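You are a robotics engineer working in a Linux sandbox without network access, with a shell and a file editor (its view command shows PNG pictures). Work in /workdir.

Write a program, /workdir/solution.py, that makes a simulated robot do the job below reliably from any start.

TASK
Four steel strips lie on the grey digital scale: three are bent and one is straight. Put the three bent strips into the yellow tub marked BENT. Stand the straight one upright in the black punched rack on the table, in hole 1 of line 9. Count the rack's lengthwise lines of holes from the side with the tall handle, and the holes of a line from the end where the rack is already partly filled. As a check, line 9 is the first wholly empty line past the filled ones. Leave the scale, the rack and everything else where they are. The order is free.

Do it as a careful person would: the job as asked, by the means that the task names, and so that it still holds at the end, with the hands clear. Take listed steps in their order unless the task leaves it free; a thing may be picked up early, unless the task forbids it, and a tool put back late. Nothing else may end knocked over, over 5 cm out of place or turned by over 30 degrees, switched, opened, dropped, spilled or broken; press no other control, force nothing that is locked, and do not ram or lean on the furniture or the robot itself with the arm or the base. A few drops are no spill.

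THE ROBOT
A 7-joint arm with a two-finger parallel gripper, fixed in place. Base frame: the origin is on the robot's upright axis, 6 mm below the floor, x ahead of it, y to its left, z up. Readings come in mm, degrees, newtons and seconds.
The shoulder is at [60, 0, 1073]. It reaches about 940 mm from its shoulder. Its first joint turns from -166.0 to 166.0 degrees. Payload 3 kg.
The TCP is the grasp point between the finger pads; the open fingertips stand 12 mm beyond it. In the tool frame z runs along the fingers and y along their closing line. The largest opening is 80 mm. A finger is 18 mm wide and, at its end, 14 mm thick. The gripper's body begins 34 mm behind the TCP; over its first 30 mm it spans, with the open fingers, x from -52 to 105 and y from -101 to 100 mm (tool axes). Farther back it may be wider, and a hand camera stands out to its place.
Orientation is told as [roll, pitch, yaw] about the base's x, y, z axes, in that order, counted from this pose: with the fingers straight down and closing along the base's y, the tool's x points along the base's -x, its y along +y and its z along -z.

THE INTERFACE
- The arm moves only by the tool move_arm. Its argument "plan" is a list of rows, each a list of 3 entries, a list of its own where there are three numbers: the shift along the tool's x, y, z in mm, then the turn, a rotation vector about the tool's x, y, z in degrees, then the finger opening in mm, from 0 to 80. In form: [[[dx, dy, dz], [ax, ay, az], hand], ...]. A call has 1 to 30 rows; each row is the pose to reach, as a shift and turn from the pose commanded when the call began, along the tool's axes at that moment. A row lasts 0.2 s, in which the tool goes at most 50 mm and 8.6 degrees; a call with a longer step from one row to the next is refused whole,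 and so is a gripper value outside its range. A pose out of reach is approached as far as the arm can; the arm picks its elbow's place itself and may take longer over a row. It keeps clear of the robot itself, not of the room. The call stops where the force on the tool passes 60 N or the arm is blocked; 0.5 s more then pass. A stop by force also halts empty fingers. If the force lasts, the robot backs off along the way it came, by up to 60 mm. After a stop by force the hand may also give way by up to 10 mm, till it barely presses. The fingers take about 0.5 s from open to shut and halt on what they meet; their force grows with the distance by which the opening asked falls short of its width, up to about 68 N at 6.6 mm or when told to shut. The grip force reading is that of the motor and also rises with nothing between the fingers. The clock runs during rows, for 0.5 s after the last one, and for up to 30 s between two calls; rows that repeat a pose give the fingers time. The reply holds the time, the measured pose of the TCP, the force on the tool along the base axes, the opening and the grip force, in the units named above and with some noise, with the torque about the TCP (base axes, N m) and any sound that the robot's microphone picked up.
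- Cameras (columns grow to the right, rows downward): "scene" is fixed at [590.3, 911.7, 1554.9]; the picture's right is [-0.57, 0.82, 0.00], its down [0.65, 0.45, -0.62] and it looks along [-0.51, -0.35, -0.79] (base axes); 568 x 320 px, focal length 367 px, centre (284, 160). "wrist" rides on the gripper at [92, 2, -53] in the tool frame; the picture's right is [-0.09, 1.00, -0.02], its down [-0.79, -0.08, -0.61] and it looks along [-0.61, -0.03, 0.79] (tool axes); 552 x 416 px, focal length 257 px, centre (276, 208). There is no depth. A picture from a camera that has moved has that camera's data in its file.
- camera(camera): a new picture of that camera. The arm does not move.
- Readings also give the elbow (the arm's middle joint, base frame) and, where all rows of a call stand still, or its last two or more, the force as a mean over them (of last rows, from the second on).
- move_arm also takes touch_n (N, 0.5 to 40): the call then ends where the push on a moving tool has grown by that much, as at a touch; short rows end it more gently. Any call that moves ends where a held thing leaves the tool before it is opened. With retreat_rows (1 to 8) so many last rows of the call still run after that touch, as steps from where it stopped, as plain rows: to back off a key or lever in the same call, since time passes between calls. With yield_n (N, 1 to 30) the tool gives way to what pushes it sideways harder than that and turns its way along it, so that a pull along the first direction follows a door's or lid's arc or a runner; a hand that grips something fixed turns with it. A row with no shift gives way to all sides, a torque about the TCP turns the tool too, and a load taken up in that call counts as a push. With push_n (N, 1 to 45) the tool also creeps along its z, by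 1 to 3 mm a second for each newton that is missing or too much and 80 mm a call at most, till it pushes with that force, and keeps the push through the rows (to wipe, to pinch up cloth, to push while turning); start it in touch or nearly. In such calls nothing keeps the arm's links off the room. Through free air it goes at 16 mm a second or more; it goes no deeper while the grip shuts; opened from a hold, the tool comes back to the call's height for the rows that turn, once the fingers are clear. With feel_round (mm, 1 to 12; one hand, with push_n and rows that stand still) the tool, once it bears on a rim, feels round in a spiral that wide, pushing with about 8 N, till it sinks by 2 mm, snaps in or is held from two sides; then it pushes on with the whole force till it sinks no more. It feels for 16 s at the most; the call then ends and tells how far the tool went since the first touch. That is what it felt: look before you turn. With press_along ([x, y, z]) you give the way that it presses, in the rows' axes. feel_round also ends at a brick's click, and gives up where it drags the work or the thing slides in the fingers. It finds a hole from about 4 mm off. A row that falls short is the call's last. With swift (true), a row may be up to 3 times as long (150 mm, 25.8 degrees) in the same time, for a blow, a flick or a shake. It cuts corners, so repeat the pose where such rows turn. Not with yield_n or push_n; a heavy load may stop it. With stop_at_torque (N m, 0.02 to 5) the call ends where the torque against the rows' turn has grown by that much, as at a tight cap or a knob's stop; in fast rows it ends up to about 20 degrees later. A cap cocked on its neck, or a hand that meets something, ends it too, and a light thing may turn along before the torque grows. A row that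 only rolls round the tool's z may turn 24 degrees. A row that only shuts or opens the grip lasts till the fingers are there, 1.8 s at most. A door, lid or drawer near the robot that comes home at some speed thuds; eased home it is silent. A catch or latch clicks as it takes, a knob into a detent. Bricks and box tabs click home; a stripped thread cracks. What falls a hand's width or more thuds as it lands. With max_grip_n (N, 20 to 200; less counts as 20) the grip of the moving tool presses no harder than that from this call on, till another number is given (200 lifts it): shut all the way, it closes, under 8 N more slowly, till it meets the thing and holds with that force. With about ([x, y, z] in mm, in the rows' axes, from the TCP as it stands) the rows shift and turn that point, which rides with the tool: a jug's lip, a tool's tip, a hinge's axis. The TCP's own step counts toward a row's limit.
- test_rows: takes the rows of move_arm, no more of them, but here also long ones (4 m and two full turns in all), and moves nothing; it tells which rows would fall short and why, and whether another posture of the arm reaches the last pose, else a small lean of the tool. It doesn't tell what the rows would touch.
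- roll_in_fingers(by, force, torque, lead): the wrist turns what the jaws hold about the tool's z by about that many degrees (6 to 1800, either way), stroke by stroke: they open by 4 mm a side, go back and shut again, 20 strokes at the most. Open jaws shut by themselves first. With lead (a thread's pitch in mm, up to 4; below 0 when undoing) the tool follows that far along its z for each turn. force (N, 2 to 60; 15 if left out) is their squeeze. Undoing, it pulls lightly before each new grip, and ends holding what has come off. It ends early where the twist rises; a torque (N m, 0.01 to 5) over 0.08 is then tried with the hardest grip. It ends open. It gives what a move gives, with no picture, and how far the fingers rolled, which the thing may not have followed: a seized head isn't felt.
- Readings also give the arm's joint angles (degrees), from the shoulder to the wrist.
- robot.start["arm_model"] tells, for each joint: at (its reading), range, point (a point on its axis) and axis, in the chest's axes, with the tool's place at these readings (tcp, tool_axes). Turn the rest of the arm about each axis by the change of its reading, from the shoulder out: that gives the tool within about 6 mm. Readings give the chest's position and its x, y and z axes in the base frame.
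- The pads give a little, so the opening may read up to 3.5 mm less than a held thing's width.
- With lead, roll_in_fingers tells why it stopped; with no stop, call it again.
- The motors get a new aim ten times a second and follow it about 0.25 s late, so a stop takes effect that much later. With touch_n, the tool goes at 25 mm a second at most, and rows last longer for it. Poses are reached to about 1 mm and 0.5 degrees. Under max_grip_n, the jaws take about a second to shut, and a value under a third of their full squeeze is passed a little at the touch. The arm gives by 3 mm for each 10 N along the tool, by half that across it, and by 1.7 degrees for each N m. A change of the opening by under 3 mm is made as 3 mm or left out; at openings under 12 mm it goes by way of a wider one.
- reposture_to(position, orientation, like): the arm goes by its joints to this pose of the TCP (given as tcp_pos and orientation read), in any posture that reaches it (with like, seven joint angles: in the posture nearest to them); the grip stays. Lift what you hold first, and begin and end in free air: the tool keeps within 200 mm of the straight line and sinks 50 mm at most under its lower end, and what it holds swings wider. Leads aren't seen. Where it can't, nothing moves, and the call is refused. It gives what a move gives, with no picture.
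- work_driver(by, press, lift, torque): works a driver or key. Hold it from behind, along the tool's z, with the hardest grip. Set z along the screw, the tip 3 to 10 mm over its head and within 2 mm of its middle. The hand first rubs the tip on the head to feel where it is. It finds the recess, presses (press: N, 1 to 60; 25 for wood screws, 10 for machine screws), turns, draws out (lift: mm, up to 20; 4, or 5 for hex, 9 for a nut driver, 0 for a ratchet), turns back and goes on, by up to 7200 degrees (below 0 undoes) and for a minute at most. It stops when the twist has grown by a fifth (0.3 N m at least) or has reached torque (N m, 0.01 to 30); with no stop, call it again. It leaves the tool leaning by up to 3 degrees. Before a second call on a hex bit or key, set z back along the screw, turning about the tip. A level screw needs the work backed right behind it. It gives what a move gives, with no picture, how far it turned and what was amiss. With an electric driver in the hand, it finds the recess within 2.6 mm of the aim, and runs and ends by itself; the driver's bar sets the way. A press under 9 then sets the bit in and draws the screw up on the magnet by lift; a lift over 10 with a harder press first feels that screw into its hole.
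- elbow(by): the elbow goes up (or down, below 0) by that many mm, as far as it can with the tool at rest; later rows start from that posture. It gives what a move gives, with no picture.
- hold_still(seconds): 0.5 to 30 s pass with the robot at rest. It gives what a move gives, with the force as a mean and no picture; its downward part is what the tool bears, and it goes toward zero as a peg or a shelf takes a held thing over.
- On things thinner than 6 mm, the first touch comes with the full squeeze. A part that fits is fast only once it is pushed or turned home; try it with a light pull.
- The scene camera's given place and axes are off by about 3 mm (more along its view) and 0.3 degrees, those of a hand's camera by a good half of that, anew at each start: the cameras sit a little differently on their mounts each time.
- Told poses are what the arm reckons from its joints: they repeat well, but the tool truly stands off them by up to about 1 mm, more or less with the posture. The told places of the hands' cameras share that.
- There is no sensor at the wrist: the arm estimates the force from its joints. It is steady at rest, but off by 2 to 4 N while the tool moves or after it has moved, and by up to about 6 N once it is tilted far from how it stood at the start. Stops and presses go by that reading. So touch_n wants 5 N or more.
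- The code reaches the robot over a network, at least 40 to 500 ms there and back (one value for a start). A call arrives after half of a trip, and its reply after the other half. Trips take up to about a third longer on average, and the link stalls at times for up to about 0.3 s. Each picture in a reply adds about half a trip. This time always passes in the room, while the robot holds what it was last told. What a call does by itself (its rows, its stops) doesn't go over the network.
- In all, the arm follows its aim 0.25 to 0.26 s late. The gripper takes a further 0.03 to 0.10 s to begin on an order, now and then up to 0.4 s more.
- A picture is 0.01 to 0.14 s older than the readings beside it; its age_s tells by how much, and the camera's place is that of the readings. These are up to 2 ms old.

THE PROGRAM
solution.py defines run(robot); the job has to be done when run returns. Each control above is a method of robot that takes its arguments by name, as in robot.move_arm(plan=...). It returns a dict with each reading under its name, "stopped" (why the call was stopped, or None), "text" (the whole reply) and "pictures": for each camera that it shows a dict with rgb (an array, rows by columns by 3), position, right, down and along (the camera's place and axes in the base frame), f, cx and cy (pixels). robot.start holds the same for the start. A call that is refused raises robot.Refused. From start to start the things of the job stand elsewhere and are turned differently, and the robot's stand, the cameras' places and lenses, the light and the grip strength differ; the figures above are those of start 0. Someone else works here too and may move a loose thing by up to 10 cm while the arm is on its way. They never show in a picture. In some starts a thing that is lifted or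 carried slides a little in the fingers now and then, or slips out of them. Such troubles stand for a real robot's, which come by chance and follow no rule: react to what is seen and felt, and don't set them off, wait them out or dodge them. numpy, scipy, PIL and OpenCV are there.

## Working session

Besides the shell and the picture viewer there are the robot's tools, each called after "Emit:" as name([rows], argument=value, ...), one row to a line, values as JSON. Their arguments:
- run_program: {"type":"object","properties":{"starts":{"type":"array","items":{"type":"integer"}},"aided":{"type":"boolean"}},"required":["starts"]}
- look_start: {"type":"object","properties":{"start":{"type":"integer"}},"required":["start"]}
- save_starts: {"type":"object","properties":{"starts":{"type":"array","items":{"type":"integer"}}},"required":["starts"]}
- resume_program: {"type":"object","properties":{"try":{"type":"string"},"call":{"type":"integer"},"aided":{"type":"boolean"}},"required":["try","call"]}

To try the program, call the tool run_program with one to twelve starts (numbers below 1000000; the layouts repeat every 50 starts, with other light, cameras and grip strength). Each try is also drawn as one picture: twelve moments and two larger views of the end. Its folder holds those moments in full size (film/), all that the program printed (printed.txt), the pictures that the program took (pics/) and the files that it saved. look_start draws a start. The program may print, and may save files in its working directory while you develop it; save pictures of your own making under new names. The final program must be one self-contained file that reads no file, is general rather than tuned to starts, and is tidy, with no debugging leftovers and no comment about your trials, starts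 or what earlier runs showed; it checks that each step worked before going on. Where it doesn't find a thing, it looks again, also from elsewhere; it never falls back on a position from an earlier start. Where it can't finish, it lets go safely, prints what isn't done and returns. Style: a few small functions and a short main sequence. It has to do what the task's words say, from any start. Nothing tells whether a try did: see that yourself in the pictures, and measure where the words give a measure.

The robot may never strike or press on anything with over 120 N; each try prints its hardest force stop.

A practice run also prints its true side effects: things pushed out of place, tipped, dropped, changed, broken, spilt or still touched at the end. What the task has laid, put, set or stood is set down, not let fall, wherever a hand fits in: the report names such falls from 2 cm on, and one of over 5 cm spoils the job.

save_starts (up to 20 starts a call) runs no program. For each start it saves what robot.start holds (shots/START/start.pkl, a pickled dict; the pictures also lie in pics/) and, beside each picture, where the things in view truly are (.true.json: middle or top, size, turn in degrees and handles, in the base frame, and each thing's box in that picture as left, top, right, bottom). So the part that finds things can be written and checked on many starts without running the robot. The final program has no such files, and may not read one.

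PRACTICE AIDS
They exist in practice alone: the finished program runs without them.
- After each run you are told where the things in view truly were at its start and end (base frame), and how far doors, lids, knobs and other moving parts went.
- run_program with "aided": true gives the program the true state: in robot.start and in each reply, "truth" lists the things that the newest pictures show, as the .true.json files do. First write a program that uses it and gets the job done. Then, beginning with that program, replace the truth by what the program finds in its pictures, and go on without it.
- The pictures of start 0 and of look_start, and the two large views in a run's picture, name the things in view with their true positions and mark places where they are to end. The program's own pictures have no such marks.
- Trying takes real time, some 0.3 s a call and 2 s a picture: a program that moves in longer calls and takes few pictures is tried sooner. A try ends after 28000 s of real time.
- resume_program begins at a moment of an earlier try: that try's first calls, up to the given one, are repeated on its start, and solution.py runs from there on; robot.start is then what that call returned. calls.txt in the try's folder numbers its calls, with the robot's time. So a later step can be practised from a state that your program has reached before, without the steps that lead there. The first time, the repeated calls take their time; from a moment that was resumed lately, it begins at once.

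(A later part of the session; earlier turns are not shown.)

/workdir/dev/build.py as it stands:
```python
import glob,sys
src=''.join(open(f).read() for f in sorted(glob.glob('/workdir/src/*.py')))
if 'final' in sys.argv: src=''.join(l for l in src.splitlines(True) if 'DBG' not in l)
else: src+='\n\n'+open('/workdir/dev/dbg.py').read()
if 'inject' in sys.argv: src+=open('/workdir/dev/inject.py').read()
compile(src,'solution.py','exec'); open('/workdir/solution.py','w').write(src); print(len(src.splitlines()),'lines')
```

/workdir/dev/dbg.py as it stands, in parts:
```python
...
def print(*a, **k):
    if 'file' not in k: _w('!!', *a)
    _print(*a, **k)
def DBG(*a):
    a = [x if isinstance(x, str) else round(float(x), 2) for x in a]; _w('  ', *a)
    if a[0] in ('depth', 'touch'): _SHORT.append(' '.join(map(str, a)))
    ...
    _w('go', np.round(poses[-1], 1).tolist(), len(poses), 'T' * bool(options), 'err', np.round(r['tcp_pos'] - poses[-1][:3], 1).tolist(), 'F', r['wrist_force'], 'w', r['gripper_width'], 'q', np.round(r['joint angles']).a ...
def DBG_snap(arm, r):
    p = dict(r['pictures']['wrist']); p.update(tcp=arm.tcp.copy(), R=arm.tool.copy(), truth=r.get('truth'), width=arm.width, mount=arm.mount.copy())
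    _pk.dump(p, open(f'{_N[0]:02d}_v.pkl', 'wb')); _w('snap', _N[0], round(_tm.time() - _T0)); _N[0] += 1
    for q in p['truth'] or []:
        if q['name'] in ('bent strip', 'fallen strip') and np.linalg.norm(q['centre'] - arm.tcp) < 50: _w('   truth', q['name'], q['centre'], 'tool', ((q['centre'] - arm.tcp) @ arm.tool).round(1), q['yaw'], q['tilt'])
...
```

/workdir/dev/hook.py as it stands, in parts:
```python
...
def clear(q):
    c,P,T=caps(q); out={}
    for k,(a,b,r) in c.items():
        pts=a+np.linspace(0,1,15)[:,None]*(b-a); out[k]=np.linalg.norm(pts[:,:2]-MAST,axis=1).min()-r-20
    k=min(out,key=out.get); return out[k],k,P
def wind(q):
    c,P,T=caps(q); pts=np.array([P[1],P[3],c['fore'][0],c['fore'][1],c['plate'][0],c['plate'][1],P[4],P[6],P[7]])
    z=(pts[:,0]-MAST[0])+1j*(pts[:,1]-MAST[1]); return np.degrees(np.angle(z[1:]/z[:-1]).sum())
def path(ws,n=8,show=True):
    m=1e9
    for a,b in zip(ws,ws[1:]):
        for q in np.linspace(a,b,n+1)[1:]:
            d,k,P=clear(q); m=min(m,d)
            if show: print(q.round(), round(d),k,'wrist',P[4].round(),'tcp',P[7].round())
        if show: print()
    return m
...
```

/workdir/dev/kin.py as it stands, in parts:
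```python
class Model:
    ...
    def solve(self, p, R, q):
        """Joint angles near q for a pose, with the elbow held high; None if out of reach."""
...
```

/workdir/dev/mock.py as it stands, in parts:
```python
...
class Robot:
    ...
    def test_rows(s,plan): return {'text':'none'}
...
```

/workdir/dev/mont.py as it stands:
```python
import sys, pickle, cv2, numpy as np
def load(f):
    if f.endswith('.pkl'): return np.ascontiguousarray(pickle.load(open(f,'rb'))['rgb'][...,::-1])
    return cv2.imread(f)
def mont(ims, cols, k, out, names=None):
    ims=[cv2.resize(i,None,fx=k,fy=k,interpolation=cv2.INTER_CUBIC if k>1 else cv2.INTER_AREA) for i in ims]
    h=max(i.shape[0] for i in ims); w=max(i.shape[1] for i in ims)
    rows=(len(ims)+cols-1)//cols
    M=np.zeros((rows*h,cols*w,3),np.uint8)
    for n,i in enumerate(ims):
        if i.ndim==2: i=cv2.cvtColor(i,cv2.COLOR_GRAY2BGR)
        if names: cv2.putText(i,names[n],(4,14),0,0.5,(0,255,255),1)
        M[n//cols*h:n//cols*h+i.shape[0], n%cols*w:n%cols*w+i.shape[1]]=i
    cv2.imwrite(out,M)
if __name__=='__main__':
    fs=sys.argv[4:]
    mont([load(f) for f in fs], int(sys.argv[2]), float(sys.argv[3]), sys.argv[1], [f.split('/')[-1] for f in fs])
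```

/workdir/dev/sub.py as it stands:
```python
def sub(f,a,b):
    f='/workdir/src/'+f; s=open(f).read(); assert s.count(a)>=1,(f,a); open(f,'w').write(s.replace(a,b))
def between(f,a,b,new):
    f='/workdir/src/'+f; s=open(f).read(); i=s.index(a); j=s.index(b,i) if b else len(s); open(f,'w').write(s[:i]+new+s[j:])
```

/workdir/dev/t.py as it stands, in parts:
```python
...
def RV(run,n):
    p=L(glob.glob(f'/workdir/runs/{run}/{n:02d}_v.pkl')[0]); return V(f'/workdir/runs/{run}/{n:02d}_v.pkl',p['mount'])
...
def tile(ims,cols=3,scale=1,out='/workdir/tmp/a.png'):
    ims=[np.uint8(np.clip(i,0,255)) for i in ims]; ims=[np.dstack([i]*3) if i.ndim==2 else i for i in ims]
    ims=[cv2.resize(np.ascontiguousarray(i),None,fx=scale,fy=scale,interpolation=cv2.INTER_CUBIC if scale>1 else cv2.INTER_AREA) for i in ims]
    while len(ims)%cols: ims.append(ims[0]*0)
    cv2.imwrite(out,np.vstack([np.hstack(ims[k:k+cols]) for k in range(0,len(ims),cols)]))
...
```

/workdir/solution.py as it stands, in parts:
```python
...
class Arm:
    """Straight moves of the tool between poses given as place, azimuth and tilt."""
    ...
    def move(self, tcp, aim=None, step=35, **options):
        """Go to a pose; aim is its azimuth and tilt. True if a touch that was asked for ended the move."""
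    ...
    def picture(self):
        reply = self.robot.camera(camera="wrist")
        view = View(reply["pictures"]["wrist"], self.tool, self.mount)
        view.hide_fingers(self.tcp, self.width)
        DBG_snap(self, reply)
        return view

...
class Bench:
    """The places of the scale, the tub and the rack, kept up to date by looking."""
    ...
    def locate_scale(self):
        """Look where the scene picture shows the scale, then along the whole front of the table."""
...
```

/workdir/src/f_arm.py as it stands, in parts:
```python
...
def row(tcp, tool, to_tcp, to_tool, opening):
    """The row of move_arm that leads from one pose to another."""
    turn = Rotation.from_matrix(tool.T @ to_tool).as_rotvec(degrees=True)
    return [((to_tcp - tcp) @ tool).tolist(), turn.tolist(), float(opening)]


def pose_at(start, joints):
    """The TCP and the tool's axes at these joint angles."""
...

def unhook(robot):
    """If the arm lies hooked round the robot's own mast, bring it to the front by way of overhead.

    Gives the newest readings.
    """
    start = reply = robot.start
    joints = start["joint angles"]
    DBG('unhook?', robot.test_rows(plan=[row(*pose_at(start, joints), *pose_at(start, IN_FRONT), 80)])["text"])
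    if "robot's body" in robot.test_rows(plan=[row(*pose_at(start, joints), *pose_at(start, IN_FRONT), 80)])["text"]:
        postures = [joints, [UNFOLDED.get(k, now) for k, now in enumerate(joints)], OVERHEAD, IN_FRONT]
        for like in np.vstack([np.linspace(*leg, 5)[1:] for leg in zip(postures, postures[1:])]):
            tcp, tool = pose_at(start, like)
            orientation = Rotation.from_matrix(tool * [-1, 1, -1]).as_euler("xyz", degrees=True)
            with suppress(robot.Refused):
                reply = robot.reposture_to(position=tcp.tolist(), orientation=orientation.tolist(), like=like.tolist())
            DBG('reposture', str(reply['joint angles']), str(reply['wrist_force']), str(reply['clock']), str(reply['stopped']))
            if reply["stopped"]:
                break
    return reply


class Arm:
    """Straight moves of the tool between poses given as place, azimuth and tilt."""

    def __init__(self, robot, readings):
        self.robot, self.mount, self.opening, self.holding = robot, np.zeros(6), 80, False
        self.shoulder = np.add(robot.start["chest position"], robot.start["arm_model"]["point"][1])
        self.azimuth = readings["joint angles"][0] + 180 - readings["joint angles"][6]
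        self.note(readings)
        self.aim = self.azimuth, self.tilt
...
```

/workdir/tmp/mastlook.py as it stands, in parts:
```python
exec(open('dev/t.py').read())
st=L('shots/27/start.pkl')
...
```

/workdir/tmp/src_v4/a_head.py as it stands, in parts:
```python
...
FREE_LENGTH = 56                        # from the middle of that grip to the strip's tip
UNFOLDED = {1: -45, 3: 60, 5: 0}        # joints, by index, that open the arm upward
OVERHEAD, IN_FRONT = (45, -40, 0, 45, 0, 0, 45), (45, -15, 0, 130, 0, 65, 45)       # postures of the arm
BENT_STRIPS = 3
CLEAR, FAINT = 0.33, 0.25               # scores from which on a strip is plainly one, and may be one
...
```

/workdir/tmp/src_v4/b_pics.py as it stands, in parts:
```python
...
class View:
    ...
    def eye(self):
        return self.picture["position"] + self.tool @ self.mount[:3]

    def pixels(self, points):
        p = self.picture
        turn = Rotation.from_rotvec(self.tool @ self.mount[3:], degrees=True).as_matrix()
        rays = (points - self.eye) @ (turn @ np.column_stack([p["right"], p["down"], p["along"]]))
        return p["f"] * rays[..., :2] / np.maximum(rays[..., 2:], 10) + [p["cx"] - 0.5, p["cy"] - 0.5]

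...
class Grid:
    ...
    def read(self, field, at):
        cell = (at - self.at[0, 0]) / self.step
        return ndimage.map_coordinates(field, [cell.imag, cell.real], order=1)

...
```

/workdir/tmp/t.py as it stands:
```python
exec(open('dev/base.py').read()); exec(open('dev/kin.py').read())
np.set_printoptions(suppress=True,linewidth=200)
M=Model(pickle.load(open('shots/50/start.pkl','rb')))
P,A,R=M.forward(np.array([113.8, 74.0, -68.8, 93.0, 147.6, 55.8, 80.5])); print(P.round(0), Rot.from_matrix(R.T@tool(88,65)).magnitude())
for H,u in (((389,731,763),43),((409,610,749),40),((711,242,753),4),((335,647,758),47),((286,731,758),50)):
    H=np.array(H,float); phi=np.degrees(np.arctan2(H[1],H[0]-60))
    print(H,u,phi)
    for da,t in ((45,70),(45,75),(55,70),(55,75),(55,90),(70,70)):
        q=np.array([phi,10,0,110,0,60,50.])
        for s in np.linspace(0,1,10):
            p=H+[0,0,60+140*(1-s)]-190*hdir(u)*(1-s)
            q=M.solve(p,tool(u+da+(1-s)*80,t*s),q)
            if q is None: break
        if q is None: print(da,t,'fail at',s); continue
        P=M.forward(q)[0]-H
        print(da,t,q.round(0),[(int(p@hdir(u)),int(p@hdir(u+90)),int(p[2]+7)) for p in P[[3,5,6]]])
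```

Emit:
run_program(starts=[27], aided=true)

```text
start 27: the program crashed; ended at 17 s after 7 calls; force stops 0; side effects: none; picture: runs/039_start27/film.png
truly, at the start (base frame, mm): fallen strip middle [513.0, 253.0, 765.0], turned -82.0 degrees; next free hole in row nine top [711.0, 242.0, 753.0], turned 4.0 degrees; bent strip middle [517.0, 191.0, 765.0], turned 46.0 degrees; reject tub middle [469.0, 504.0, 771.0], turned 96.0 degrees; bent strip middle [468.0, 253.0, 765.0], turned 26.0 degrees; bent strip middle [586.0, 273.0, 765.0], turned 18.0 degrees; digital scale middle [522.0, 268.0, 755.0], turned -164.0 degrees; digital scale tare button middle [445.0, 335.0, 765.0], slid to -0.0 (shut 0.0, open 2.0); steel strip middle [636.0, 304.0, 752.0], turned 127.0 degrees; steel strip middle [638.0, 296.0, 747.0], turned 124.0 degrees; steel strip middle [642.0, 301.0, 748.0], turned 137.0 degrees; steel strip middle [651.0, 312.0, 751.0], turned 132.0 degrees; steel strip middle [646.0, 318.0, 750.0], turned 158.0 degrees; steel strip middle [648.0, 314.0, 748.0], turned 125.0 degrees; steel strip middle [661.0, 307.0, 752.0], turned 125.0 degrees; steel strip middle [724.0, 261.0, 785.0], turned -28.0 degrees
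truly, at the end (base frame, mm): fallen strip middle [513.0, 253.0, 765.0], turned -82.0 degrees; next free hole in row nine top [711.0, 242.0, 753.0], turned 4.0 degrees; bent strip middle [517.0, 191.0, 765.0], turned 46.0 degrees; reject tub middle [469.0, 504.0, 771.0], turned 96.0 degrees; bent strip middle [468.0, 253.0, 765.0], turned 26.0 degrees; bent strip middle [586.0, 273.0, 765.0], turned 18.0 degrees
truly, parts that move: digital scale tare button slides from 0 (shut) to 2 (open) mm: -0 at the start, -0 to -0 on the way, -0 at the end
[ 329.8  200.8 1300. ] 362.94194524334205 -24.800033228410385
[ 251.6  379.3 1380.7] 386.88452393433226 -25.000133700510798
[ 379.8  -99.8 1398.2] 332.9622158884297 -22.20003052860448
Traceback (most recent call last):
  File "solution.py", line 1202, in run
    raise SystemError('experiment')
SystemError: experiment
```

```bash
cd /workdir; python3 - <<'E'
exec(open('dev/t.py').read())
ims=[]
for n in range(3):
    v=RV('039_start27',n); im=v.rgb[...,::-1].copy()
    for z in range(740,1700,100):
        p=v.pixels(np.array([-156,174,z],float)); cv2.circle(im,tuple(int(x) for x in p),2,(0,0,255),-1); cv2.putText(im,str(z),(int(p[0])+22,int(p[1])),0,0.35,(0,255,255))
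    ims.append(im)
tile(ims,3,1)
E
```

```text
(no output)
```

View /workdir/tmp/a.png

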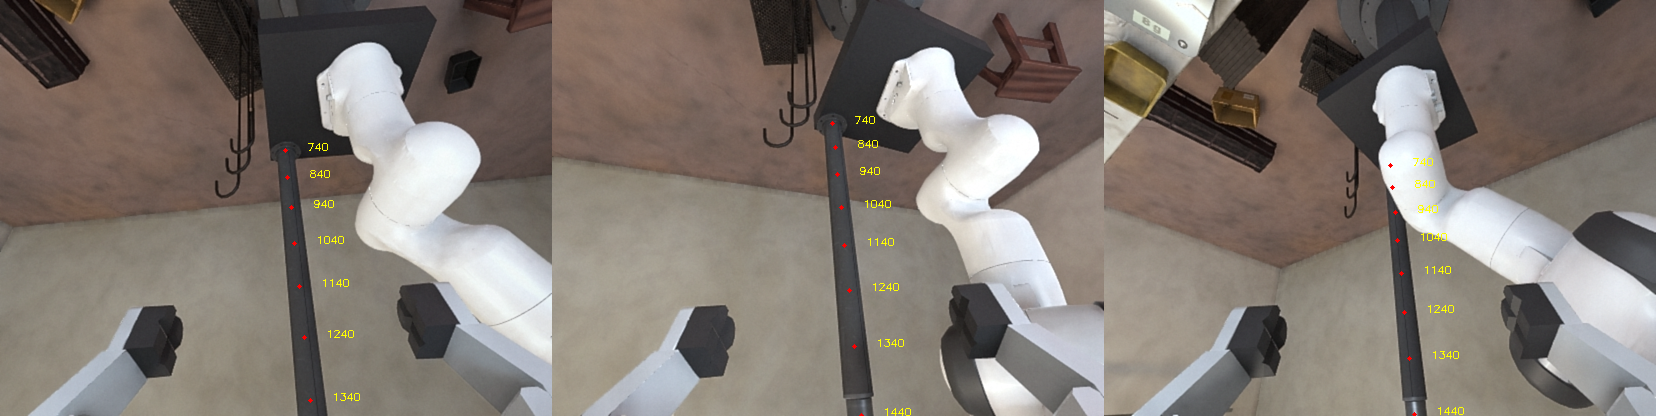

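```bash
cd /workdir; cat > tmp/hook2.py <<'E'
import sys; sys.path.insert(0,'dev')
from hook import *
np.set_printoptions(suppress=True,linewidth=200)
q7=np.array([52.3, -45.0, 58.9, 144.4, 40.5, 68.8, 84.6]); q10=np.array([55.5, -41.0, 57.1, 132.9, 34.7, 75.3, 95.0])
print('blocked',clear([54.9, -44.5, 60.3, 104.1, 24.1, 54.8, 67.0])[:2])
OV,FR=(45,-40,0,45,0,0,45),(45,-15,0,130,0,65,45)
def prof(ws,n=6):
    return ' | '.join(' '.join('%d%s'%(clear(q)[0],clear(q)[1][0]) for q in np.linspace(a,b,n+1)[1:]) for a,b in zip(ws,ws[1:]))
for q in (q7,q10):
    print('start',clear(q)[:2],wind(q))
    u=q.copy(); u[[1,3,5]]=-45,60,0
    print('old',prof([q,u,OV,FR]))
    for d in (15,25,35):
        a=q.copy(); a[2]+=d; u=a.copy(); u[[1,3,5]]=-45,60,0
        print(d,prof([q,a,u,OV,FR]), clear(a)[2][7].round())
        u[5]=45
        print(d,'j6',prof([q,a,u,OV,FR]))
import os
for s in sorted(map(int,os.listdir('shots'))):
    q=pickle.load(open(f'shots/{s}/start.pkl','rb'))['joint angles']; print(s,round(clear(q)[0]),clear(q)[1],round(wind(q)),end='; ')
E
python3 tmp/hook2.py
```

```text
blocked (np.float64(73.12020132884356), 'wrist')
start (np.float64(16.710310080346588), 'fore') -241.04238382538773
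old 28f 46w 56j 96w 144w 197u | 164w 136h 133h 161w 160e 162e | 138w 145e 140e 136e 135e 137e
15 18f 21f 21w 18w 16w 15w | 60w 95f 129f 165f 195e 195e | 197u 165w 135h 158w 159e 162e | 138w 145e 140e 136e 135e 137e [-176.  315.  969.]
15 j6 18f 21f 21w 18w 16w 15w | 60w 95f 129f 165f 195e 195e | 197u 163h 92h 123h 159e 162e | 138w 145e 140e 136e 135e 137e
25 20f 20w 16w 14w 7h 0h | 86w 128f 161f 190e 190e 190e | 191e 188w 148h 151h 158e 162e | 138w 145e 140e 136e 135e 137e [-200.  274.  923.]
25 j6 20f 20w 16w 14w 7h 0h | 86w 128f 161f 190e 190e 190e | 191e 188w 114h 113h 158e 162e | 138w 145e 140e 136e 135e 137e
35 22f 16w 14h 2h -3h -1h | 114w 161f 189e 189e 189e 189e | 186e 192e 160w 146h 158e 162e | 138w 145e 140e 136e 135e 137e [-214.  228.  878.]
35 j6 22f 16w 14h 2h -3h -1h | 104h 161f 189e 189e 189e 189e | 186e 192e 142h 108h 158e 162e | 138w 145e 140e 136e 135e 137e
start (np.float64(18.918848833955508), 'fore') -223.16376598982396
old 39f 46w 65w 100w 150w 197u | 173w 149h 142h 164w 162e 162e | 138w 145e 140e 136e 135e 137e
15 22f 26f 32f 38f 44w 49w | 78f 109f 142f 177f 197u 197u | 197u 173w 144h 162w 161e 162e | 138w 145e 140e 136e 135e 137e [-250.  312. 1030.]
15 j6 22f 26f 32f 38f 44w 49w | 78f 109f 142f 177f 197u 197u | 197u 168h 99h 127h 161e 162e | 138w 145e 140e 136e 135e 137e
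25 25f 34f 44w 52w 61h 66h | 112f 143f 174f 196e 197u 197u | 197u 194w 157w 156h 160e 162e | 138w 145e 140e 136e 135e 137e [-281.  264.  980.]
25 j6 25f 34f 44w 52w 61h 66h | 112f 143f 174f 196e 197u 197u | 197u 194w 120h 118h 160e 162e | 138w 145e 140e 136e 135e 137e
35 28f 42f 54w 64h 72h 84h | 148f 178f 193e 195e 197u 197u | 195e 197u 166w 151h 159e 162e | 138w 145e 140e 136e 135e 137e [-302.  210.  932.]
35 j6 28f 42f 54w 64h 72h 84h | 148f 178f 193e 195e 197u 197u | 195e 197u 147h 113h 159e 162e | 138w 145e 140e 136e 135e 137e
0 119 plate 70; 1 152 elbow 57; 2 28 fore 137; 4 135 elbow 53; 5 128 plate 60; 7 17 fore -241; 9 136 elbow 66; 10 19 fore -223; 11 85 plate 92; 12 144 elbow 60; 16 132 plate 65; 17 158 plate 59; 18 150 elbow 74; 20 53 plate 126; 27 107 elbow 32; 37 -13 plate 99; 40 -8 plate 118; 47 -12 plate 115; 50 146 elbow 50; 54 129 elbow 48; 57 137 elbow 82; 59 137 elbow 68; 68 3 plate 112; 77 92 elbow 22; 100 83 plate 101; 
```

```bash
cd /workdir; python3 dev/build.py; cat >> solution.py <<'E'

def run(robot):
    arm = Arm(robot, robot.start)
    for tcp, az, tilt in (((250,380,1380),27,-25),((180,400,1450),33,-50),((120,420,1500),42,-62),((0,480,1480),63,-62),((-130,480,1450),85,-62)):
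        arm.easy_azimuth = lambda at, tilt=0: az+360
        try: arm.move(np.array(tcp,float),(az,tilt))
        except (Trouble,robot.Refused) as e: print(e)
        arm.picture(); print(arm.tcp, arm.azimuth, arm.tilt)
    raise SystemError('experiment')
E
```

```text
1193 lines
```

Emit:
run_program(starts=[27], aided=true)

```text
start 27: the program crashed; ended at 38 s after 26 calls; force stops 0; side effects: none; picture: runs/040_start27/film.png
truly, at the start (base frame, mm): fallen strip middle [513.0, 253.0, 765.0], turned -82.0 degrees; next free hole in row nine top [711.0, 242.0, 753.0], turned 4.0 degrees; bent strip middle [517.0, 191.0, 765.0], turned 46.0 degrees; reject tub middle [469.0, 504.0, 771.0], turned 96.0 degrees; bent strip middle [468.0, 253.0, 765.0], turned 26.0 degrees; bent strip middle [586.0, 273.0, 765.0], turned 18.0 degrees; digital scale middle [522.0, 268.0, 755.0], turned -164.0 degrees; digital scale tare button middle [445.0, 335.0, 765.0], slid to -0.0 (shut 0.0, open 2.0); steel strip middle [636.0, 304.0, 752.0], turned 127.0 degrees; steel strip middle [638.0, 296.0, 747.0], turned 124.0 degrees; steel strip middle [642.0, 301.0, 748.0], turned 137.0 degrees; steel strip middle [651.0, 312.0, 751.0], turned 132.0 degrees; steel strip middle [646.0, 318.0, 750.0], turned 158.0 degrees; steel strip middle [648.0, 314.0, 748.0], turned 125.0 degrees; steel strip middle [661.0, 307.0, 752.0], turned 125.0 degrees; steel strip middle [724.0, 261.0, 785.0], turned -28.0 degrees
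truly, at the end (base frame, mm): fallen strip middle [513.0, 253.0, 765.0], turned -82.0 degrees; next free hole in row nine top [711.0, 242.0, 753.0], turned 4.0 degrees; bent strip middle [517.0, 191.0, 765.0], turned 46.0 degrees; reject tub middle [469.0, 504.0, 771.0], turned 96.0 degrees; bent strip middle [468.0, 253.0, 765.0], turned 26.0 degrees; bent strip middle [586.0, 273.0, 765.0], turned 18.0 degrees
truly, parts that move: digital scale tare button slides from 0 (shut) to 2 (open) mm: -0 at the start, -0 to -0 on the way, -0 at the end
[ 249.9  380.7 1379.6] 386.9845239343323 -25.000133700510798
[ 179.8  399.1 1449. ] 392.9000000000001 -50.10000000000001
the arm falls short of a pose
[ 164.8  399.5 1457.1] 394.9202415776499 -52.900041984692876
the arm falls short of a pose
[ 132.2  408.4 1457.5] 399.68131010408206 -54.40004130537696
the arm falls short of a pose
[  55.   419.8 1450. ] 412.7159433146046 -57.2000397360785
Traceback (most recent call last):
  File "solution.py", line 1202, in run
    raise SystemError('experiment')
SystemError: experiment
```

```bash
cd /workdir; python3 - <<'E'
exec(open('dev/t.py').read())
ims=[]
for n in (1,2,4):
    v=RV('040_start27',n); im=v.rgb[...,::-1].copy()
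    for z in range(740,2100,100):
        p=v.pixels(np.array([-156,174,z],float)); cv2.circle(im,tuple(int(x) for x in p),2,(0,0,255),-1); cv2.putText(im,str(z),(int(p[0])+22,int(p[1])),0,0.35,(0,255,255))
    ims.append(im)
tile(ims,3,1)
E
```

```text
(no output)
```

View /workdir/tmp/a.png

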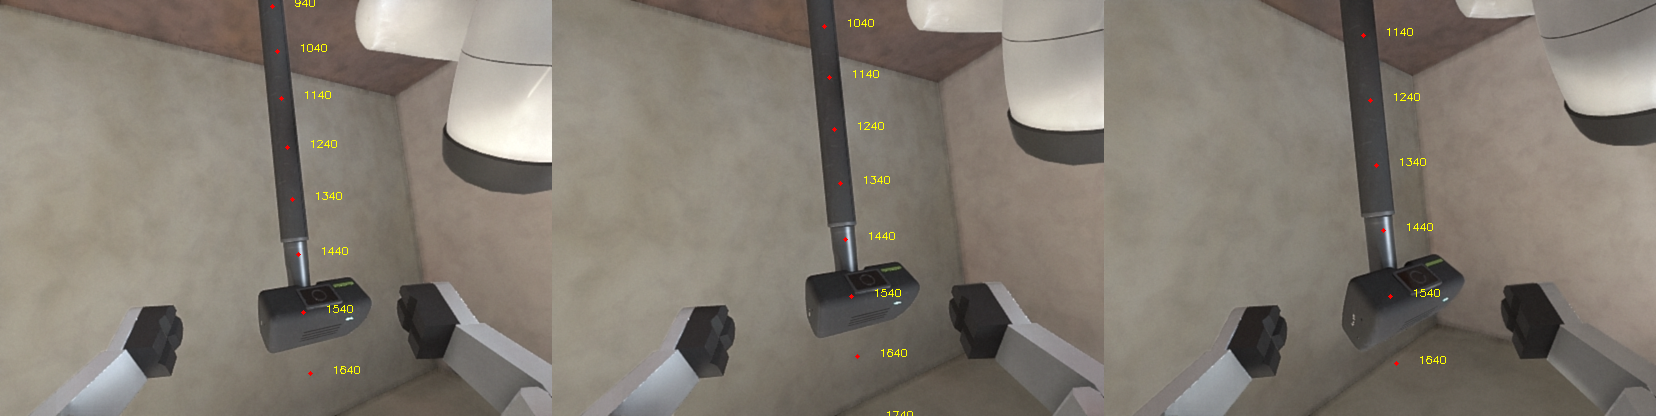

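```bash
cd /workdir; cat > tmp/hook3.py <<'E'
import sys; sys.path.insert(0,'dev')
from hook import *
from scipy import optimize
np.set_printoptions(suppress=True,linewidth=220)
def FK(Q):
    Q=np.atleast_2d(Q); n=len(Q); R=np.tile(np.eye(3),(n,1,1)); P=[np.tile(M.points[0],(n,1))]; A=[]
    for k in range(7):
        A.append(R@M.axes[k]); R=R@Rot.from_rotvec(np.outer(np.radians(Q[:,k]-M.at[k]),M.axes[k])).as_matrix(); P.append(P[-1]+R@(M.points[k+1]-M.points[k]))
    return P,A,R
HEAD,HS=np.array([-156,174,1535.]),np.array([62,85,60.])
def cl(Q,names=False):
    P,A,T=FK(Q); w,t=P[4],P[7]; X,Y,Z=T[:,:,0],T[:,:,1],T[:,:,2]
    c=dict(upper=(P[1],P[2]-50*A[2],60),elbow=(P[3]-60*A[3],P[3]+60*A[3],60),fore=(w-330*A[4],w-210*A[4],58),
      plate=(w-200*A[4]+65*A[5],w-20*A[4]+65*A[5],25),wrist=(w-10*A[5],w+70*A[5],48),j7=(t-250*Z,t-60*Z,45),
      hand=(t-60*Z-75*Y,t-60*Z+75*Y,35),cam=(t-60*Z,t-60*Z+90*X,30),g=(t-45*Y,t+45*Y,15))
    out=[]
    for k,(a,b,r) in c.items():
        p=a+np.linspace(0,1,9)[:,None,None]*(b-a)
        pole=np.hypot(np.linalg.norm(p[...,:2]-MAST,axis=-1)-20,np.maximum(p[...,2]-1500,0))
        head=np.linalg.norm(np.maximum(abs(p-HEAD)-HS,0),axis=-1)
        out.append(np.minimum(pole,head).min(0)-r)
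    out=np.array(out)
    return (out.min(0),[list(c)[k] for k in out.argmin(0)],t) if names else out.min(0)
q7=np.array([52.3, -45.0, 58.9, 144.4, 40.5, 68.8, 84.6]); q10=np.array([55.5, -41.0, 57.1, 132.9, 34.7, 75.3, 95.0])
OV,FR=(45,-40,0,45,0,0,45),(45,-15,0,130,0,65,45)
def prof(ws,n=8):
    return ' | '.join(' '.join('%d%s'%(d,k[0]) for d,k in zip(*cl(np.linspace(a,b,n+1)[1:],True)[:2])) for a,b in zip(ws,ws[1:]))
if __name__=='__main__':
    print('blocked',cl(np.array([54.9, -44.5, 60.3, 104.1, 24.1, 54.8, 67.0]),True)[:2])
    for q in (q7,q10):
        u=q.copy(); u[[1,3,5]]=-45,60,0
        print('old',prof([q,u,OV,FR]))
    rng=np.random.default_rng(0); F=[]; D=np.diag([-1,1,-1.])
    while len(F)<60:
        az,r,z=rng.uniform(100,140),rng.uniform(340,600),rng.uniform(1010,1125); j1=rng.uniform(25,90)
        tcp=np.array([60+r*np.cos(np.radians(az)),r*np.sin(np.radians(az)),z])
        def res(q):
            P,A,T=FK(q); return np.r_[(P[7][0]-tcp)/5,Rot.from_matrix(T[0]@D).as_rotvec(degrees=True),q[0]-j1]
        b=optimize.least_squares(res,q10,bounds=(M.low,M.high))
        if b.cost<0.01 and wind(b.x)<-100 and 8<cl(b.x)[0]<45 and b.x[1]>-75: F.append(b.x); print(b.x.round(),tcp.round(),round(az),round(r),cl(b.x,True)[:2])
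    np.save('tmp/family.npy',F)
E
timeout 550 python3 tmp/hook3.py | head -40
```

```text
(no output)
```

```bash
cd /workdir; python3 - <<'E'
s=open('tmp/hook3.py').read()
i=s.index("    rng=np.random")
s=s[:i]+'''    rng=np.random.default_rng(0); n=6000; D=np.diag([-1,1,-1.])
    az,r,z=rng.uniform(100,140,n),rng.uniform(340,600,n),rng.uniform(1010,1125,n)
    tcp=np.c_[60+r*np.cos(np.radians(az)),r*np.sin(np.radians(az)),z]
    Q=np.tile(q10,(n,1)); Q[:,0]=rng.uniform(25,100,n)
    for it in range(40):
        P,A,T=FK(Q); miss=np.c_[(tcp-P[7])/300,Rot.from_matrix(D@T.transpose(0,2,1)).as_rotvec()]
        J=np.stack([np.c_[np.cross(A[k],P[7]-P[k])/300,A[k]] for k in range(1,7)],-1)
        st=np.degrees(np.linalg.solve(J.transpose(0,2,1)@J+1e-3*np.eye(6),(J.transpose(0,2,1)@miss[...,None]))[...,0])
        Q[:,1:]+=st/np.maximum(1,abs(st).max(1,keepdims=True)/10)
    c=cl(Q); ok=(np.linalg.norm(miss,axis=1)<0.01)&(c>8)&(c<45)&(Q[:,1]>-70)
    F=[(q,t) for q,t in zip(Q[ok],tcp[ok]) if wind(q)<-100]
    print(len(F))
    for q,t in F[:25]: print(q.round(),t.round(),cl(q,True)[:2])
    np.save('tmp/family.npy',[q for q,t in F])
'''
s=s.replace("return P,A,R","return P,A,R@M.tool")
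open('tmp/hook3.py','w').write(s)
E
timeout 200 python3 -u tmp/hook3.py
```

```text
blocked (array([30.04768566]), ['wrist'])
old 24f 20j -3j 17w 41j 61j 85w 123w | 100w 97w 112w 129w 140w 134e 126e 120e | 108e 83p 86p 82e 77e 76e 77e 81e
old 33f 7j -1w 22w 44w 60w 86w 130w | 110w 108w 122w 134w 143w 135e 127e 120e | 108e 83p 86p 82e 77e 76e 77e 81e
390
[ 58. -28.  74. 132.  31.  60. 114.] [-301.  332. 1028.] (array([16.50370969]), ['fore'])
[ 45. -39.  73. 116.  38.  80. 106.] [-305.  371. 1124.] (array([30.73184538]), ['fore'])
[ 34. -68.  64. 132.  57.  93.  76.] [-171.  376. 1084.] (array([43.5704739]), ['fore'])
[ 53. -67.  64. 134.  56.  91.  93.] [-256.  292. 1077.] (array([23.45649935]), ['wrist'])
[ 92. -22.  40. 142.  17.  56. 121.] [-240.  315. 1033.] (array([8.15468701]), ['wrist'])
[ 65. -43.  58. 136.  37.  74. 103.] [-233.  318. 1085.] (array([9.15863392]), ['wrist'])
[ 56. -39.  67. 128.  37.  74. 105.] [-272.  344. 1089.] (array([38.13290649]), ['fore'])
[ 32. -69.  64. 132.  57.  94.  74.] [-157.  384. 1083.] (array([34.7852054]), ['fore'])
[ 61. -27.  69. 121.  27.  71. 118.] [-320.  338. 1107.] (array([15.51776014]), ['fore'])
[ 29. -57.  78. 120.  56.  83.  88.] [-255.  422. 1053.] (array([42.13564469]), ['fore'])
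[ 53. -48.  69. 136.  47.  73.  95.] [-234.  339. 1039.] (array([30.93785929]), ['wrist'])
[ 62. -39.  57. 136.  34.  72.  99.] [-202.  348. 1085.] (array([23.75302542]), ['wrist'])
[ 74. -34.  45. 135.  24.  72. 105.] [-192.  344. 1115.] (array([9.23074334]), ['plate'])
[ 83. -26.  49. 135.  22.  65. 119.] [-268.  310. 1078.] (array([20.08977997]), ['wrist'])
[ 30. -46.  79. 113.  45.  82.  96.] [-278.  428. 1100.] (array([19.86213819]), ['fore'])
[ 66. -32.  63. 142.  34.  59. 106.] [-233.  327. 1015.] (array([15.3304896]), ['wrist'])
[ 61. -38.  62. 141.  37.  65.  99.] [-207.  340. 1036.] (array([17.04970821]), ['wrist'])
[ 43. -40.  75. 124.  40.  73. 100.] [-267.  388. 1070.] (array([14.5067321]), ['fore'])
[ 50. -45.  66. 140.  44.  69.  89.] [-178.  362. 1033.] (array([22.07260495]), ['fore'])
[ 74. -28.  50. 136.  23.  65. 110.] [-217.  349. 1076.] (array([15.38561771]), ['fore'])
[ 69. -38.  56. 132.  32.  74. 109.] [-256.  313. 1108.] (array([17.50263967]), ['wrist'])
[ 52. -45.  62. 136.  41.  74.  91.] [-182.  364. 1072.] (array([23.81081]), ['fore'])
[ 86. -24.  42. 142.  18.  58. 115.] [-218.  332. 1042.] (array([8.67157796]), ['plate'])
[ 29. -50.  84. 115.  51.  79.  96.] [-297.  421. 1050.] (array([43.27404412]), ['fore'])
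[ 47. -45.  69. 140.  46.  68.  87.] [-167.  372. 1018.] (array([10.45845005]), ['fore'])
```

```bash
cd /workdir; cat > tmp/hook4.py <<'E'
import sys; sys.path.insert(0,'tmp')
from hook3 import *
F=np.load('tmp/family.npy'); S=np.vstack([F[:40],q7,q10]); ts=np.array([0.05,0.1,0.17,0.25,0.35,0.5,0.7,1])
c0=cl(S)
def score(x,show=False):
    W,O=x[:7],x[7:]
    Q=(S[:,None]+(W-S)[:,None]*ts[:,None]); c,_,t=cl(Q.reshape(-1,7),True); c=c.reshape(len(S),-1)
    need=np.minimum(c0[:,None]+ts*120,100)
    Q2=np.vstack([np.linspace(W,O,12),np.linspace(O,FR,12)]); c2,_,t2=cl(Q2,True)
    pen=np.mean(np.maximum(need-c,0)**2)+np.mean(np.maximum(110-c2,0)**2)+np.mean(np.maximum(1030-t[:,2],0)**2)+np.mean(np.maximum(np.hypot(*t2[:,:2].T)-650,0)**2)
    return pen+np.sum((W-q10)**2)/1000+np.sum((O-OV)**2)/300
x0=np.r_[55,-45,85,100,40,60,105,OV]
b=optimize.minimize(score,x0,method='Powell',options=dict(maxfev=4000,xtol=0.05)); x=b.x.round(); print(x,b.fun)
for q in (q7,q10): print(prof([q,x[:7],x[7:],FR]))
print(cl(x.reshape(2,7),True))
E
timeout 500 python3 -u tmp/hook4.py
```

```text
[ 60. -44. 102.  93.  33.  69.  95.  93. -56. -49.  50.  -2.   0.  45.] 99.21248759703109
28w 47w 85w 124f 149f 177f 185e 192e | 191f 152w 107w 163h 197u 197u 197u 197u | 197u 197u 197e 160e 127e 101e 85e 81e
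39f 68f 86f 111f 141f 172f 183e 192e | 191f 152w 107w 163h 197u 197u 197u 197u | 197u 197u 197e 160e 127e 101e 85e 81e
(array([192.76185732, 197.45175534]), ['elbow', 'upper'], array([[-607.30630092,   18.75639033, 1092.55862567],
       [ 406.69780432, -510.02945451, 1768.59158108]]))
```

```bash
cd /workdir; cat > tmp/hook5.py <<'E'
import sys; sys.path.insert(0,'tmp')
from hook3 import *
F=np.load('tmp/family.npy'); ts=np.linspace(0,1,21)[1:]; c0=cl(F)
for W,O in (((55,-45,95,90,35,60,95),OV),((55,-50,90,80,35,50,95),OV),((55,-55,90,70,35,40,95),OV),((50,-55,95,65,35,35,95),OV),((55,-50,100,65,35,35,95),OV),((55,-55,90,60,35,30,95),OV),((55,-55,90,60,35,10,95),OV),((55,-55,90,60,35,30,95),(30,-40,0,45,0,0,45))):
    W=np.array(W,float)
    c=cl((F[:,None]+(W-F)[:,None]*ts[:,None]).reshape(-1,7)).reshape(len(F),-1)
    print(W,cl(W,True)[2].round(),'\n  min over family',c.min(0).round()[:12],'\n  drop',(c.min(1)-c0).min().round(),np.mean(c.min(1)<c0-1).round(2))
    for q in (q7,q10): print('  ',prof([q,W,O,FR]))
E
timeout 500 python3 -u tmp/hook5.py
```

```text
[ 55. -45.  95.  90.  35.  60.  95.] [[-632.  121. 1182.]] 
  min over family [ 8. 10. 13. 14. 18. 24. 32. 42. 52. 62. 73. 84.] 
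  drop -3.0 0.02
   28f 45w 77w 103f 121f 143f 168f 177e | 139f 99f 68w 32w 66w 102p 128e 120e | 108e 83p 86p 82e 77e 76e 77e 81e
   35f 59f 71f 89f 113f 139f 166f 177e | 139f 99f 68w 32w 66w 102p 128e 120e | 108e 83p 86p 82e 77e 76e 77e 81e
[ 55. -50.  90.  80.  35.  50.  95.] [[-684.   86. 1296.]] 
  min over family [ 6.  8.  9. 10. 15. 23. 34. 45. 56. 68. 79. 92.] 
  drop -5.0 0.04
   30w 48w 84w 102f 126f 154f 185f 197u | 169f 134f 90w 68w 95w 120w 131e 120e | 108e 83p 86p 82e 77e 76e 77e 81e
   39f 56f 69f 92f 121f 152f 184f 197u | 169f 134f 90w 68w 95w 120w 131e 120e | 108e 83p 86p 82e 77e 76e 77e 81e
[ 55. -55.  90.  70.  35.  40.  95.] [[-730.  -21. 1356.]] 
  min over family [  5.   7.   6.  10.  19.  24.  32.  44.  59.  76.  95. 117.] 
  drop -8.0 0.06
   30w 54w 93f 117f 151f 188f 197u 197u | 197u 181f 144w 115w 125w 136w 134e 120e | 108e 83p 86p 82e 77e 76e 77e 81e
   42w 58f 79f 111f 148f 187f 197u 197u | 197u 181f 144w 115w 125w 136w 134e 120e | 108e 83p 86p 82e 77e 76e 77e 81e
[ 50. -55.  95.  65.  35.  35.  95.] [[-756.  -29. 1358.]] 
  min over family [  6.   6.   5.  10.  19.  27.  38.  52.  69.  85. 101. 119.] 
  drop -8.0 0.05
   33w 61w 95f 121f 155f 193f 197u 197u | 194e 180f 154f 121w 126w 135w 133e 120e | 108e 83p 86p 82e 77e 76e 77e 81e
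   44f 58f 80f 114f 152f 191f 197u 197u | 194e 180f 154f 121w 126w 135w 133e 120e | 108e 83p 86p 82e 77e 76e 77e 81e
[ 55. -50. 100.  65.  35.  35.  95.] [[-747. -111. 1365.]] 
  min over family [  6.   7.   7.  11.  21.  34.  48.  62.  76.  91. 108. 126.] 
  drop -7.0 0.05
   33w 65w 98f 126f 161f 190e 197u 197u | 187e 171e 154f 116w 121w 132w 131e 120e | 108e 83p 86p 82e 77e 76e 77e 81e
   45f 60f 84f 118f 157f 186e 196e 197u | 187e 171e 154f 116w 121w 132w 131e 120e | 108e 83p 86p 82e 77e 76e 77e 81e
[ 55. -55.  90.  60.  35.  30.  95.] [[-734. -126. 1445.]] 
  min over family [  5.   5.   3.   8.  14.  18.  30.  45.  62.  80. 104. 126.] 
  drop -11.0 0.06
   32w 60w 91f 120f 158f 197u 197u 197u | 197u 189e 175w 145w 147w 148w 134e 120e | 108e 83p 86p 82e 77e 76e 77e 81e
   44w 55f 80f 116f 157f 197u 197u 197u | 197u 189e 175w 145w 147w 148w 134e 120e | 108e 83p 86p 82e 77e 76e 77e 81e
[ 55. -55.  90.  60.  35.  10.  95.] [[-715. -161. 1513.]] 
  min over family [  5.   5.   3.   8.  14.  18.  30.  45.  62.  80. 104. 126.] 
  drop -11.0 0.06
   32w 60w 91f 120f 158f 197u 197u 197u | 197u 189e 175w 145w 147w 148w 134e 120e | 108e 83p 86p 82e 77e 76e 77e 81e
   44w 55f 80f 116f 157f 197u 197u 197u | 197u 189e 175w 145w 147w 148w 134e 120e | 108e 83p 86p 82e 77e 76e 77e 81e
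[ 55. -55.  90.  60.  35.  30.  95.] [[-734. -126. 1445.]] 
  min over family [  5.   5.   3.   8.  14.  18.  30.  45.  62.  80. 104. 126.] 
  drop -11.0 0.06
   32w 60w 91f 120f 158f 197u 197u 197u | 197u 180e 150f 111w 108w 99p 101p 91e | 79p 69p 75e 73e 73e 74e 77e 81e
   44w 55f 80f 116f 157f 197u 197u 197u | 197u 180e 150f 111w 108w 99p 101p 91e | 79p 69p 75e 73e 73e 74e 77e 81e
```

```bash
cd /workdir; python3 - <<'E'
exec(open('dev/sub.py').read())
between('a_head.py','UNFOLDED =','BENT_STRIPS','''ASIDE = (55, -55, 90, 72, 35, 50, 95)   # postures of the arm that lead round the robot's mast and its head
OVERHEAD = (45, -40, 0, 45, 0, 0, 45)
IN_FRONT = (45, -15, 0, 130, 0, 65, 45)
''')
between('f_arm.py','def unhook(robot)','class Arm','''def reposture(robot, joints):
    """Go to a posture and give the readings there; None if the arm finds no way."""
    tcp, tool = pose_at(robot.start, joints)
    orientation = Rotation.from_matrix(tool * [-1, 1, -1]).as_euler("xyz", degrees=True)
    with suppress(robot.Refused):
        return robot.reposture_to(position=tcp.tolist(), orientation=orientation.tolist(), like=list(joints))


def unhook(robot):
    """If the robot's own mast bars the arm's way to the front, go round it. Gives the newest readings."""
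    reply, joints = robot.start, robot.start["joint angles"]
    way = row(*pose_at(robot.start, joints), *pose_at(robot.start, IN_FRONT), 80)
    if "robot's body" not in robot.test_rows(plan=[way])["text"]:
        return reply
    direct = reposture(robot, IN_FRONT)
    DBG('unhook', str(joints), bool(direct))
    if direct:
        return direct
    for leg in ((joints, ASIDE), (ASIDE, OVERHEAD), (OVERHEAD, IN_FRONT)):
        for posture in np.linspace(*leg, 5)[1:].tolist():
            reply = reposture(robot, posture) or reply
            DBG('reposture', str(reply['joint angles']), str(reply['clock']), str(reply['stopped']), 'leant' in reply['text'])
    return reply


''')
E
python3 dev/build.py
```

```text
1198 lines
```

Emit:
save_starts(starts=[1002,1052,1102,1152,1007,1057,1107,1157,1010,1060,1110,1160,1012,1062,1112,1162,1020,1070,1120,1170])

```text
start 1002: the simulator could not run this start; take another
start 1052: the simulator could not run this start; take another
start 1102: the simulator could not run this start; take another
start 1152: the simulator could not run this start; take another
start 1007: the simulator could not run this start; take another
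shots/1057: start.pkl, pics/000_scene.true.json, pics/000_wrist.true.json
start 1107: the simulator could not run this start; take another
shots/1157: start.pkl, pics/000_scene.true.json, pics/000_wrist.true.json
shots/1010: start.pkl, pics/000_scene.true.json, pics/000_wrist.true.json
start 1060: the simulator could not run this start; take another
shots/1110: start.pkl, pics/000_scene.true.json, pics/000_wrist.true.json
shots/1160: start.pkl, pics/000_scene.true.json, pics/000_wrist.true.json
shots/1012: start.pkl, pics/000_scene.true.json, pics/000_wrist.true.json
shots/1062: start.pkl, pics/000_scene.true.json, pics/000_wrist.true.json
start 1112: the simulator could not run this start; take another
start 1162: the simulator could not run this start; take another
shots/1020: start.pkl, pics/000_scene.true.json, pics/000_wrist.true.json
shots/1070: start.pkl, pics/000_scene.true.json, pics/000_wrist.true.json
shots/1120: start.pkl, pics/000_scene.true.json, pics/000_wrist.true.json
shots/1170: start.pkl, pics/000_scene.true.json, pics/000_wrist.true.json
```

```bash
cd /workdir; grep -n "ASIDE" solution.py; cat > tmp/hook6.py <<'E'
import sys,os; sys.path.insert(0,'tmp')
from hook3 import *
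for s in sorted(map(int,os.listdir('shots'))):
    if s<1000: continue
    st=pickle.load(open(f'shots/{s}/start.pkl','rb')); q=np.array(st['joint angles']); print(s,q,st['tcp_pos'],cl(q,True)[:2],round(wind(q)))
E
python3 tmp/hook6.py
```

```text
29:ASIDE = (55, -55, 90, 72, 35, 50, 95)   # postures of the arm that lead round the robot's mast and its head
510:    for leg in ((joints, ASIDE), (ASIDE, OVERHEAD), (OVERHEAD, IN_FRONT)):
1010 [ 67.6 -28.9  30.2 152.5  17.5  54.5  84.2] [7.3, 377.6, 1016.8] (array([32.52506502]), ['plate']) 90
1012 [ 53.5  -4.6   0.4 122.8   0.   61.8  53.8] [367.9, 421.8, 1079.2] (array([100.85823605]), ['elbow']) 64
1020 [ 52.3  -5.1  54.9 119.7   4.7  63.2 105. ] [-109.0, 506.9, 1086.1] (array([32.15104897]), ['fore']) 121
1057 [ 84.1  -3.5  30.5 131.    2.2  52.  113.2] [-153.2, 460.1, 1014.2] (array([8.1538536]), ['plate']) 128
1062 [ 47.5 -16.7   0.3 139.9   0.1  56.9  47.7] [357.4, 328.0, 1051.4] (array([78.85560169]), ['elbow']) 55
1070 [ 49.5  -0.8   0.5 129.    0.   51.7  50. ] [394.2, 397.6, 1010.5] (array([119.70988786]), ['elbow']) 61
1110 [ 63.5 -29.  -15.7 141.4  -8.2  66.9  52.9] [337.0, 285.6, 1105.3] (array([121.54095765]), ['elbow']) 52
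1120 [ 58.6 -13.8  32.5 134.7   8.7  57.4  85.6] [40.6, 471.2, 1050.8] (array([55.57927689]), ['fore']) 95
1157 [ 67.  -16.5  19.9 136.2   6.5  59.6  82.8] [75.9, 454.7, 1067.1] (array([70.64228019]), ['fore']) 89
1160 [127.8   8.6  -9.4 113.2   1.6  58.2 117.6] [-222.3, 514.2, 1034.4] (array([15.7417394]), ['fore']) 140
1170 [ 42.9 -16.    0.4 141.9   0.2  54.2  43.1] [380.2, 301.2, 1034.5] (array([80.2573082]), ['elbow']) 52
```

```bash
cd /workdir; python3 - <<'E'
s=open('dev/dbg.py').read()
if 'leant' not in s:
    s=s.replace("def DBG_snap","    if 'leant' in r['text']: print('LEANT', r['clock'], [l for l in r['text'].splitlines() if 'leant' in l])\ndef DBG_snap",1)
    open('dev/dbg.py','w').write(s)
E
python3 dev/build.py; cat >> solution.py <<'E'

def run(robot):
    bench = Bench(Arm(robot, unhook(robot)))
    bench.locate_scale()
    print(open('log.txt').read())
    raise SystemError('experiment')
E
```

```text
1199 lines
```

Emit:
run_program(starts=[10,7,1057,1160], aided=true)

```text
start 10: the simulator could not run this start; take another

start 7: the simulator could not run this start; take another

start 1057: the simulator could not run this start; take another

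start 1160: the simulator could not run this start; take another
```

Emit:
run_program(starts=[10,7,1057,1160], aided=true)

```text
start 10: the simulator could not run this start; take another

start 7: the simulator could not run this start; take another

start 1057: the simulator could not run this start; take another

start 1160: the simulator could not run this start; take another
```

Emit:
run_program(starts=[10], aided=true)

```text
start 10: the simulator could not run this start; take another
```

```bash
cd /workdir; tail -8 solution.py; ls runs | tail -3
```

```text
def DBG_peek(arm):
    if 'truth' in arm.robot.start: arm.picture()

def run(robot):
    bench = Bench(Arm(robot, unhook(robot)))
    bench.locate_scale()
    print(open('log.txt').read())
    raise SystemError('experiment')
038_start10
039_start27
040_start27
```

Emit:
run_program(starts=[1020], aided=true)

```text
start 1020: the program crashed; ended at 6 s after 3 calls; force stops 0; side effects: none; picture: runs/045_start1020/film.png
truly, at the start (base frame, mm): fallen strip middle [140.0, 601.0, 761.0], turned 30.0 degrees; next free hole in row nine top [393.0, 697.0, 749.0], turned 42.0 degrees; bent strip middle [209.0, 609.0, 761.0], turned -39.0 degrees; reject tub middle [30.0, 756.0, 767.0], turned -47.0 degrees; bent strip middle [173.0, 563.0, 761.0], turned 84.0 degrees; bent strip middle [256.0, 574.0, 761.0], turned 50.0 degrees; digital scale tare button middle [124.0, 630.0, 761.0], slid to -0.0 (shut 0.0, open 2.0)
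truly, at the end (base frame, mm): fallen strip middle [140.0, 601.0, 761.0], turned 30.0 degrees; next free hole in row nine top [393.0, 697.0, 749.0], turned 42.0 degrees; bent strip middle [209.0, 609.0, 761.0], turned -39.0 degrees; reject tub middle [30.0, 756.0, 767.0], turned -47.0 degrees; bent strip middle [173.0, 563.0, 761.0], turned 84.0 degrees; bent strip middle [256.0, 574.0, 761.0], turned 50.0 degrees; digital scale middle [220.0, 597.0, 751.0], turned -142.0 degrees; digital scale tare button middle [124.0, 630.0, 761.0], slid to -0.0 (shut 0.0, open 2.0); steel strip middle [293.0, 721.0, 756.0], turned 158.0 degrees; steel strip middle [305.0, 683.0, 746.0], turned 139.0 degrees; steel strip middle [304.0, 716.0, 754.0], turned -175.0 degrees; steel strip middle [308.0, 676.0, 743.0], turned 136.0 degrees; steel strip middle [303.0, 701.0, 744.0], turned 175.0 degrees; steel strip middle [296.0, 717.0, 747.0], turned -164.0 degrees; steel strip middle [303.0, 715.0, 748.0], turned 170.0 degrees; steel strip middle [367.0, 724.0, 781.0], turned -104.0 degrees
truly, parts that move: digital scale tare button slides from 0 (shut) to 2 (open) mm: -0 at the start, -0 to -0 on the way, -0 at the end
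   figure 0.62 0.58 -0.59 0.4
   scale 0.62
go [212.6, 618.7, 1026.3, 224.4, 16.0] 10  err [0.1, -0.6, -0.4] F [0.3, -0.9, 1.8] w 80.0 q [43, 32, 39, 86, -10, 82, 38] t 5.2 
snap 0 7
   figure 0.62 0.56 -1.38 0.45
   scale 0.62
   scale at 217.81 596.8 37.13 763.3

Traceback (most recent call last):
  File "solution.py", line 1205, in run
    raise SystemError('experiment')
SystemError: experiment
```

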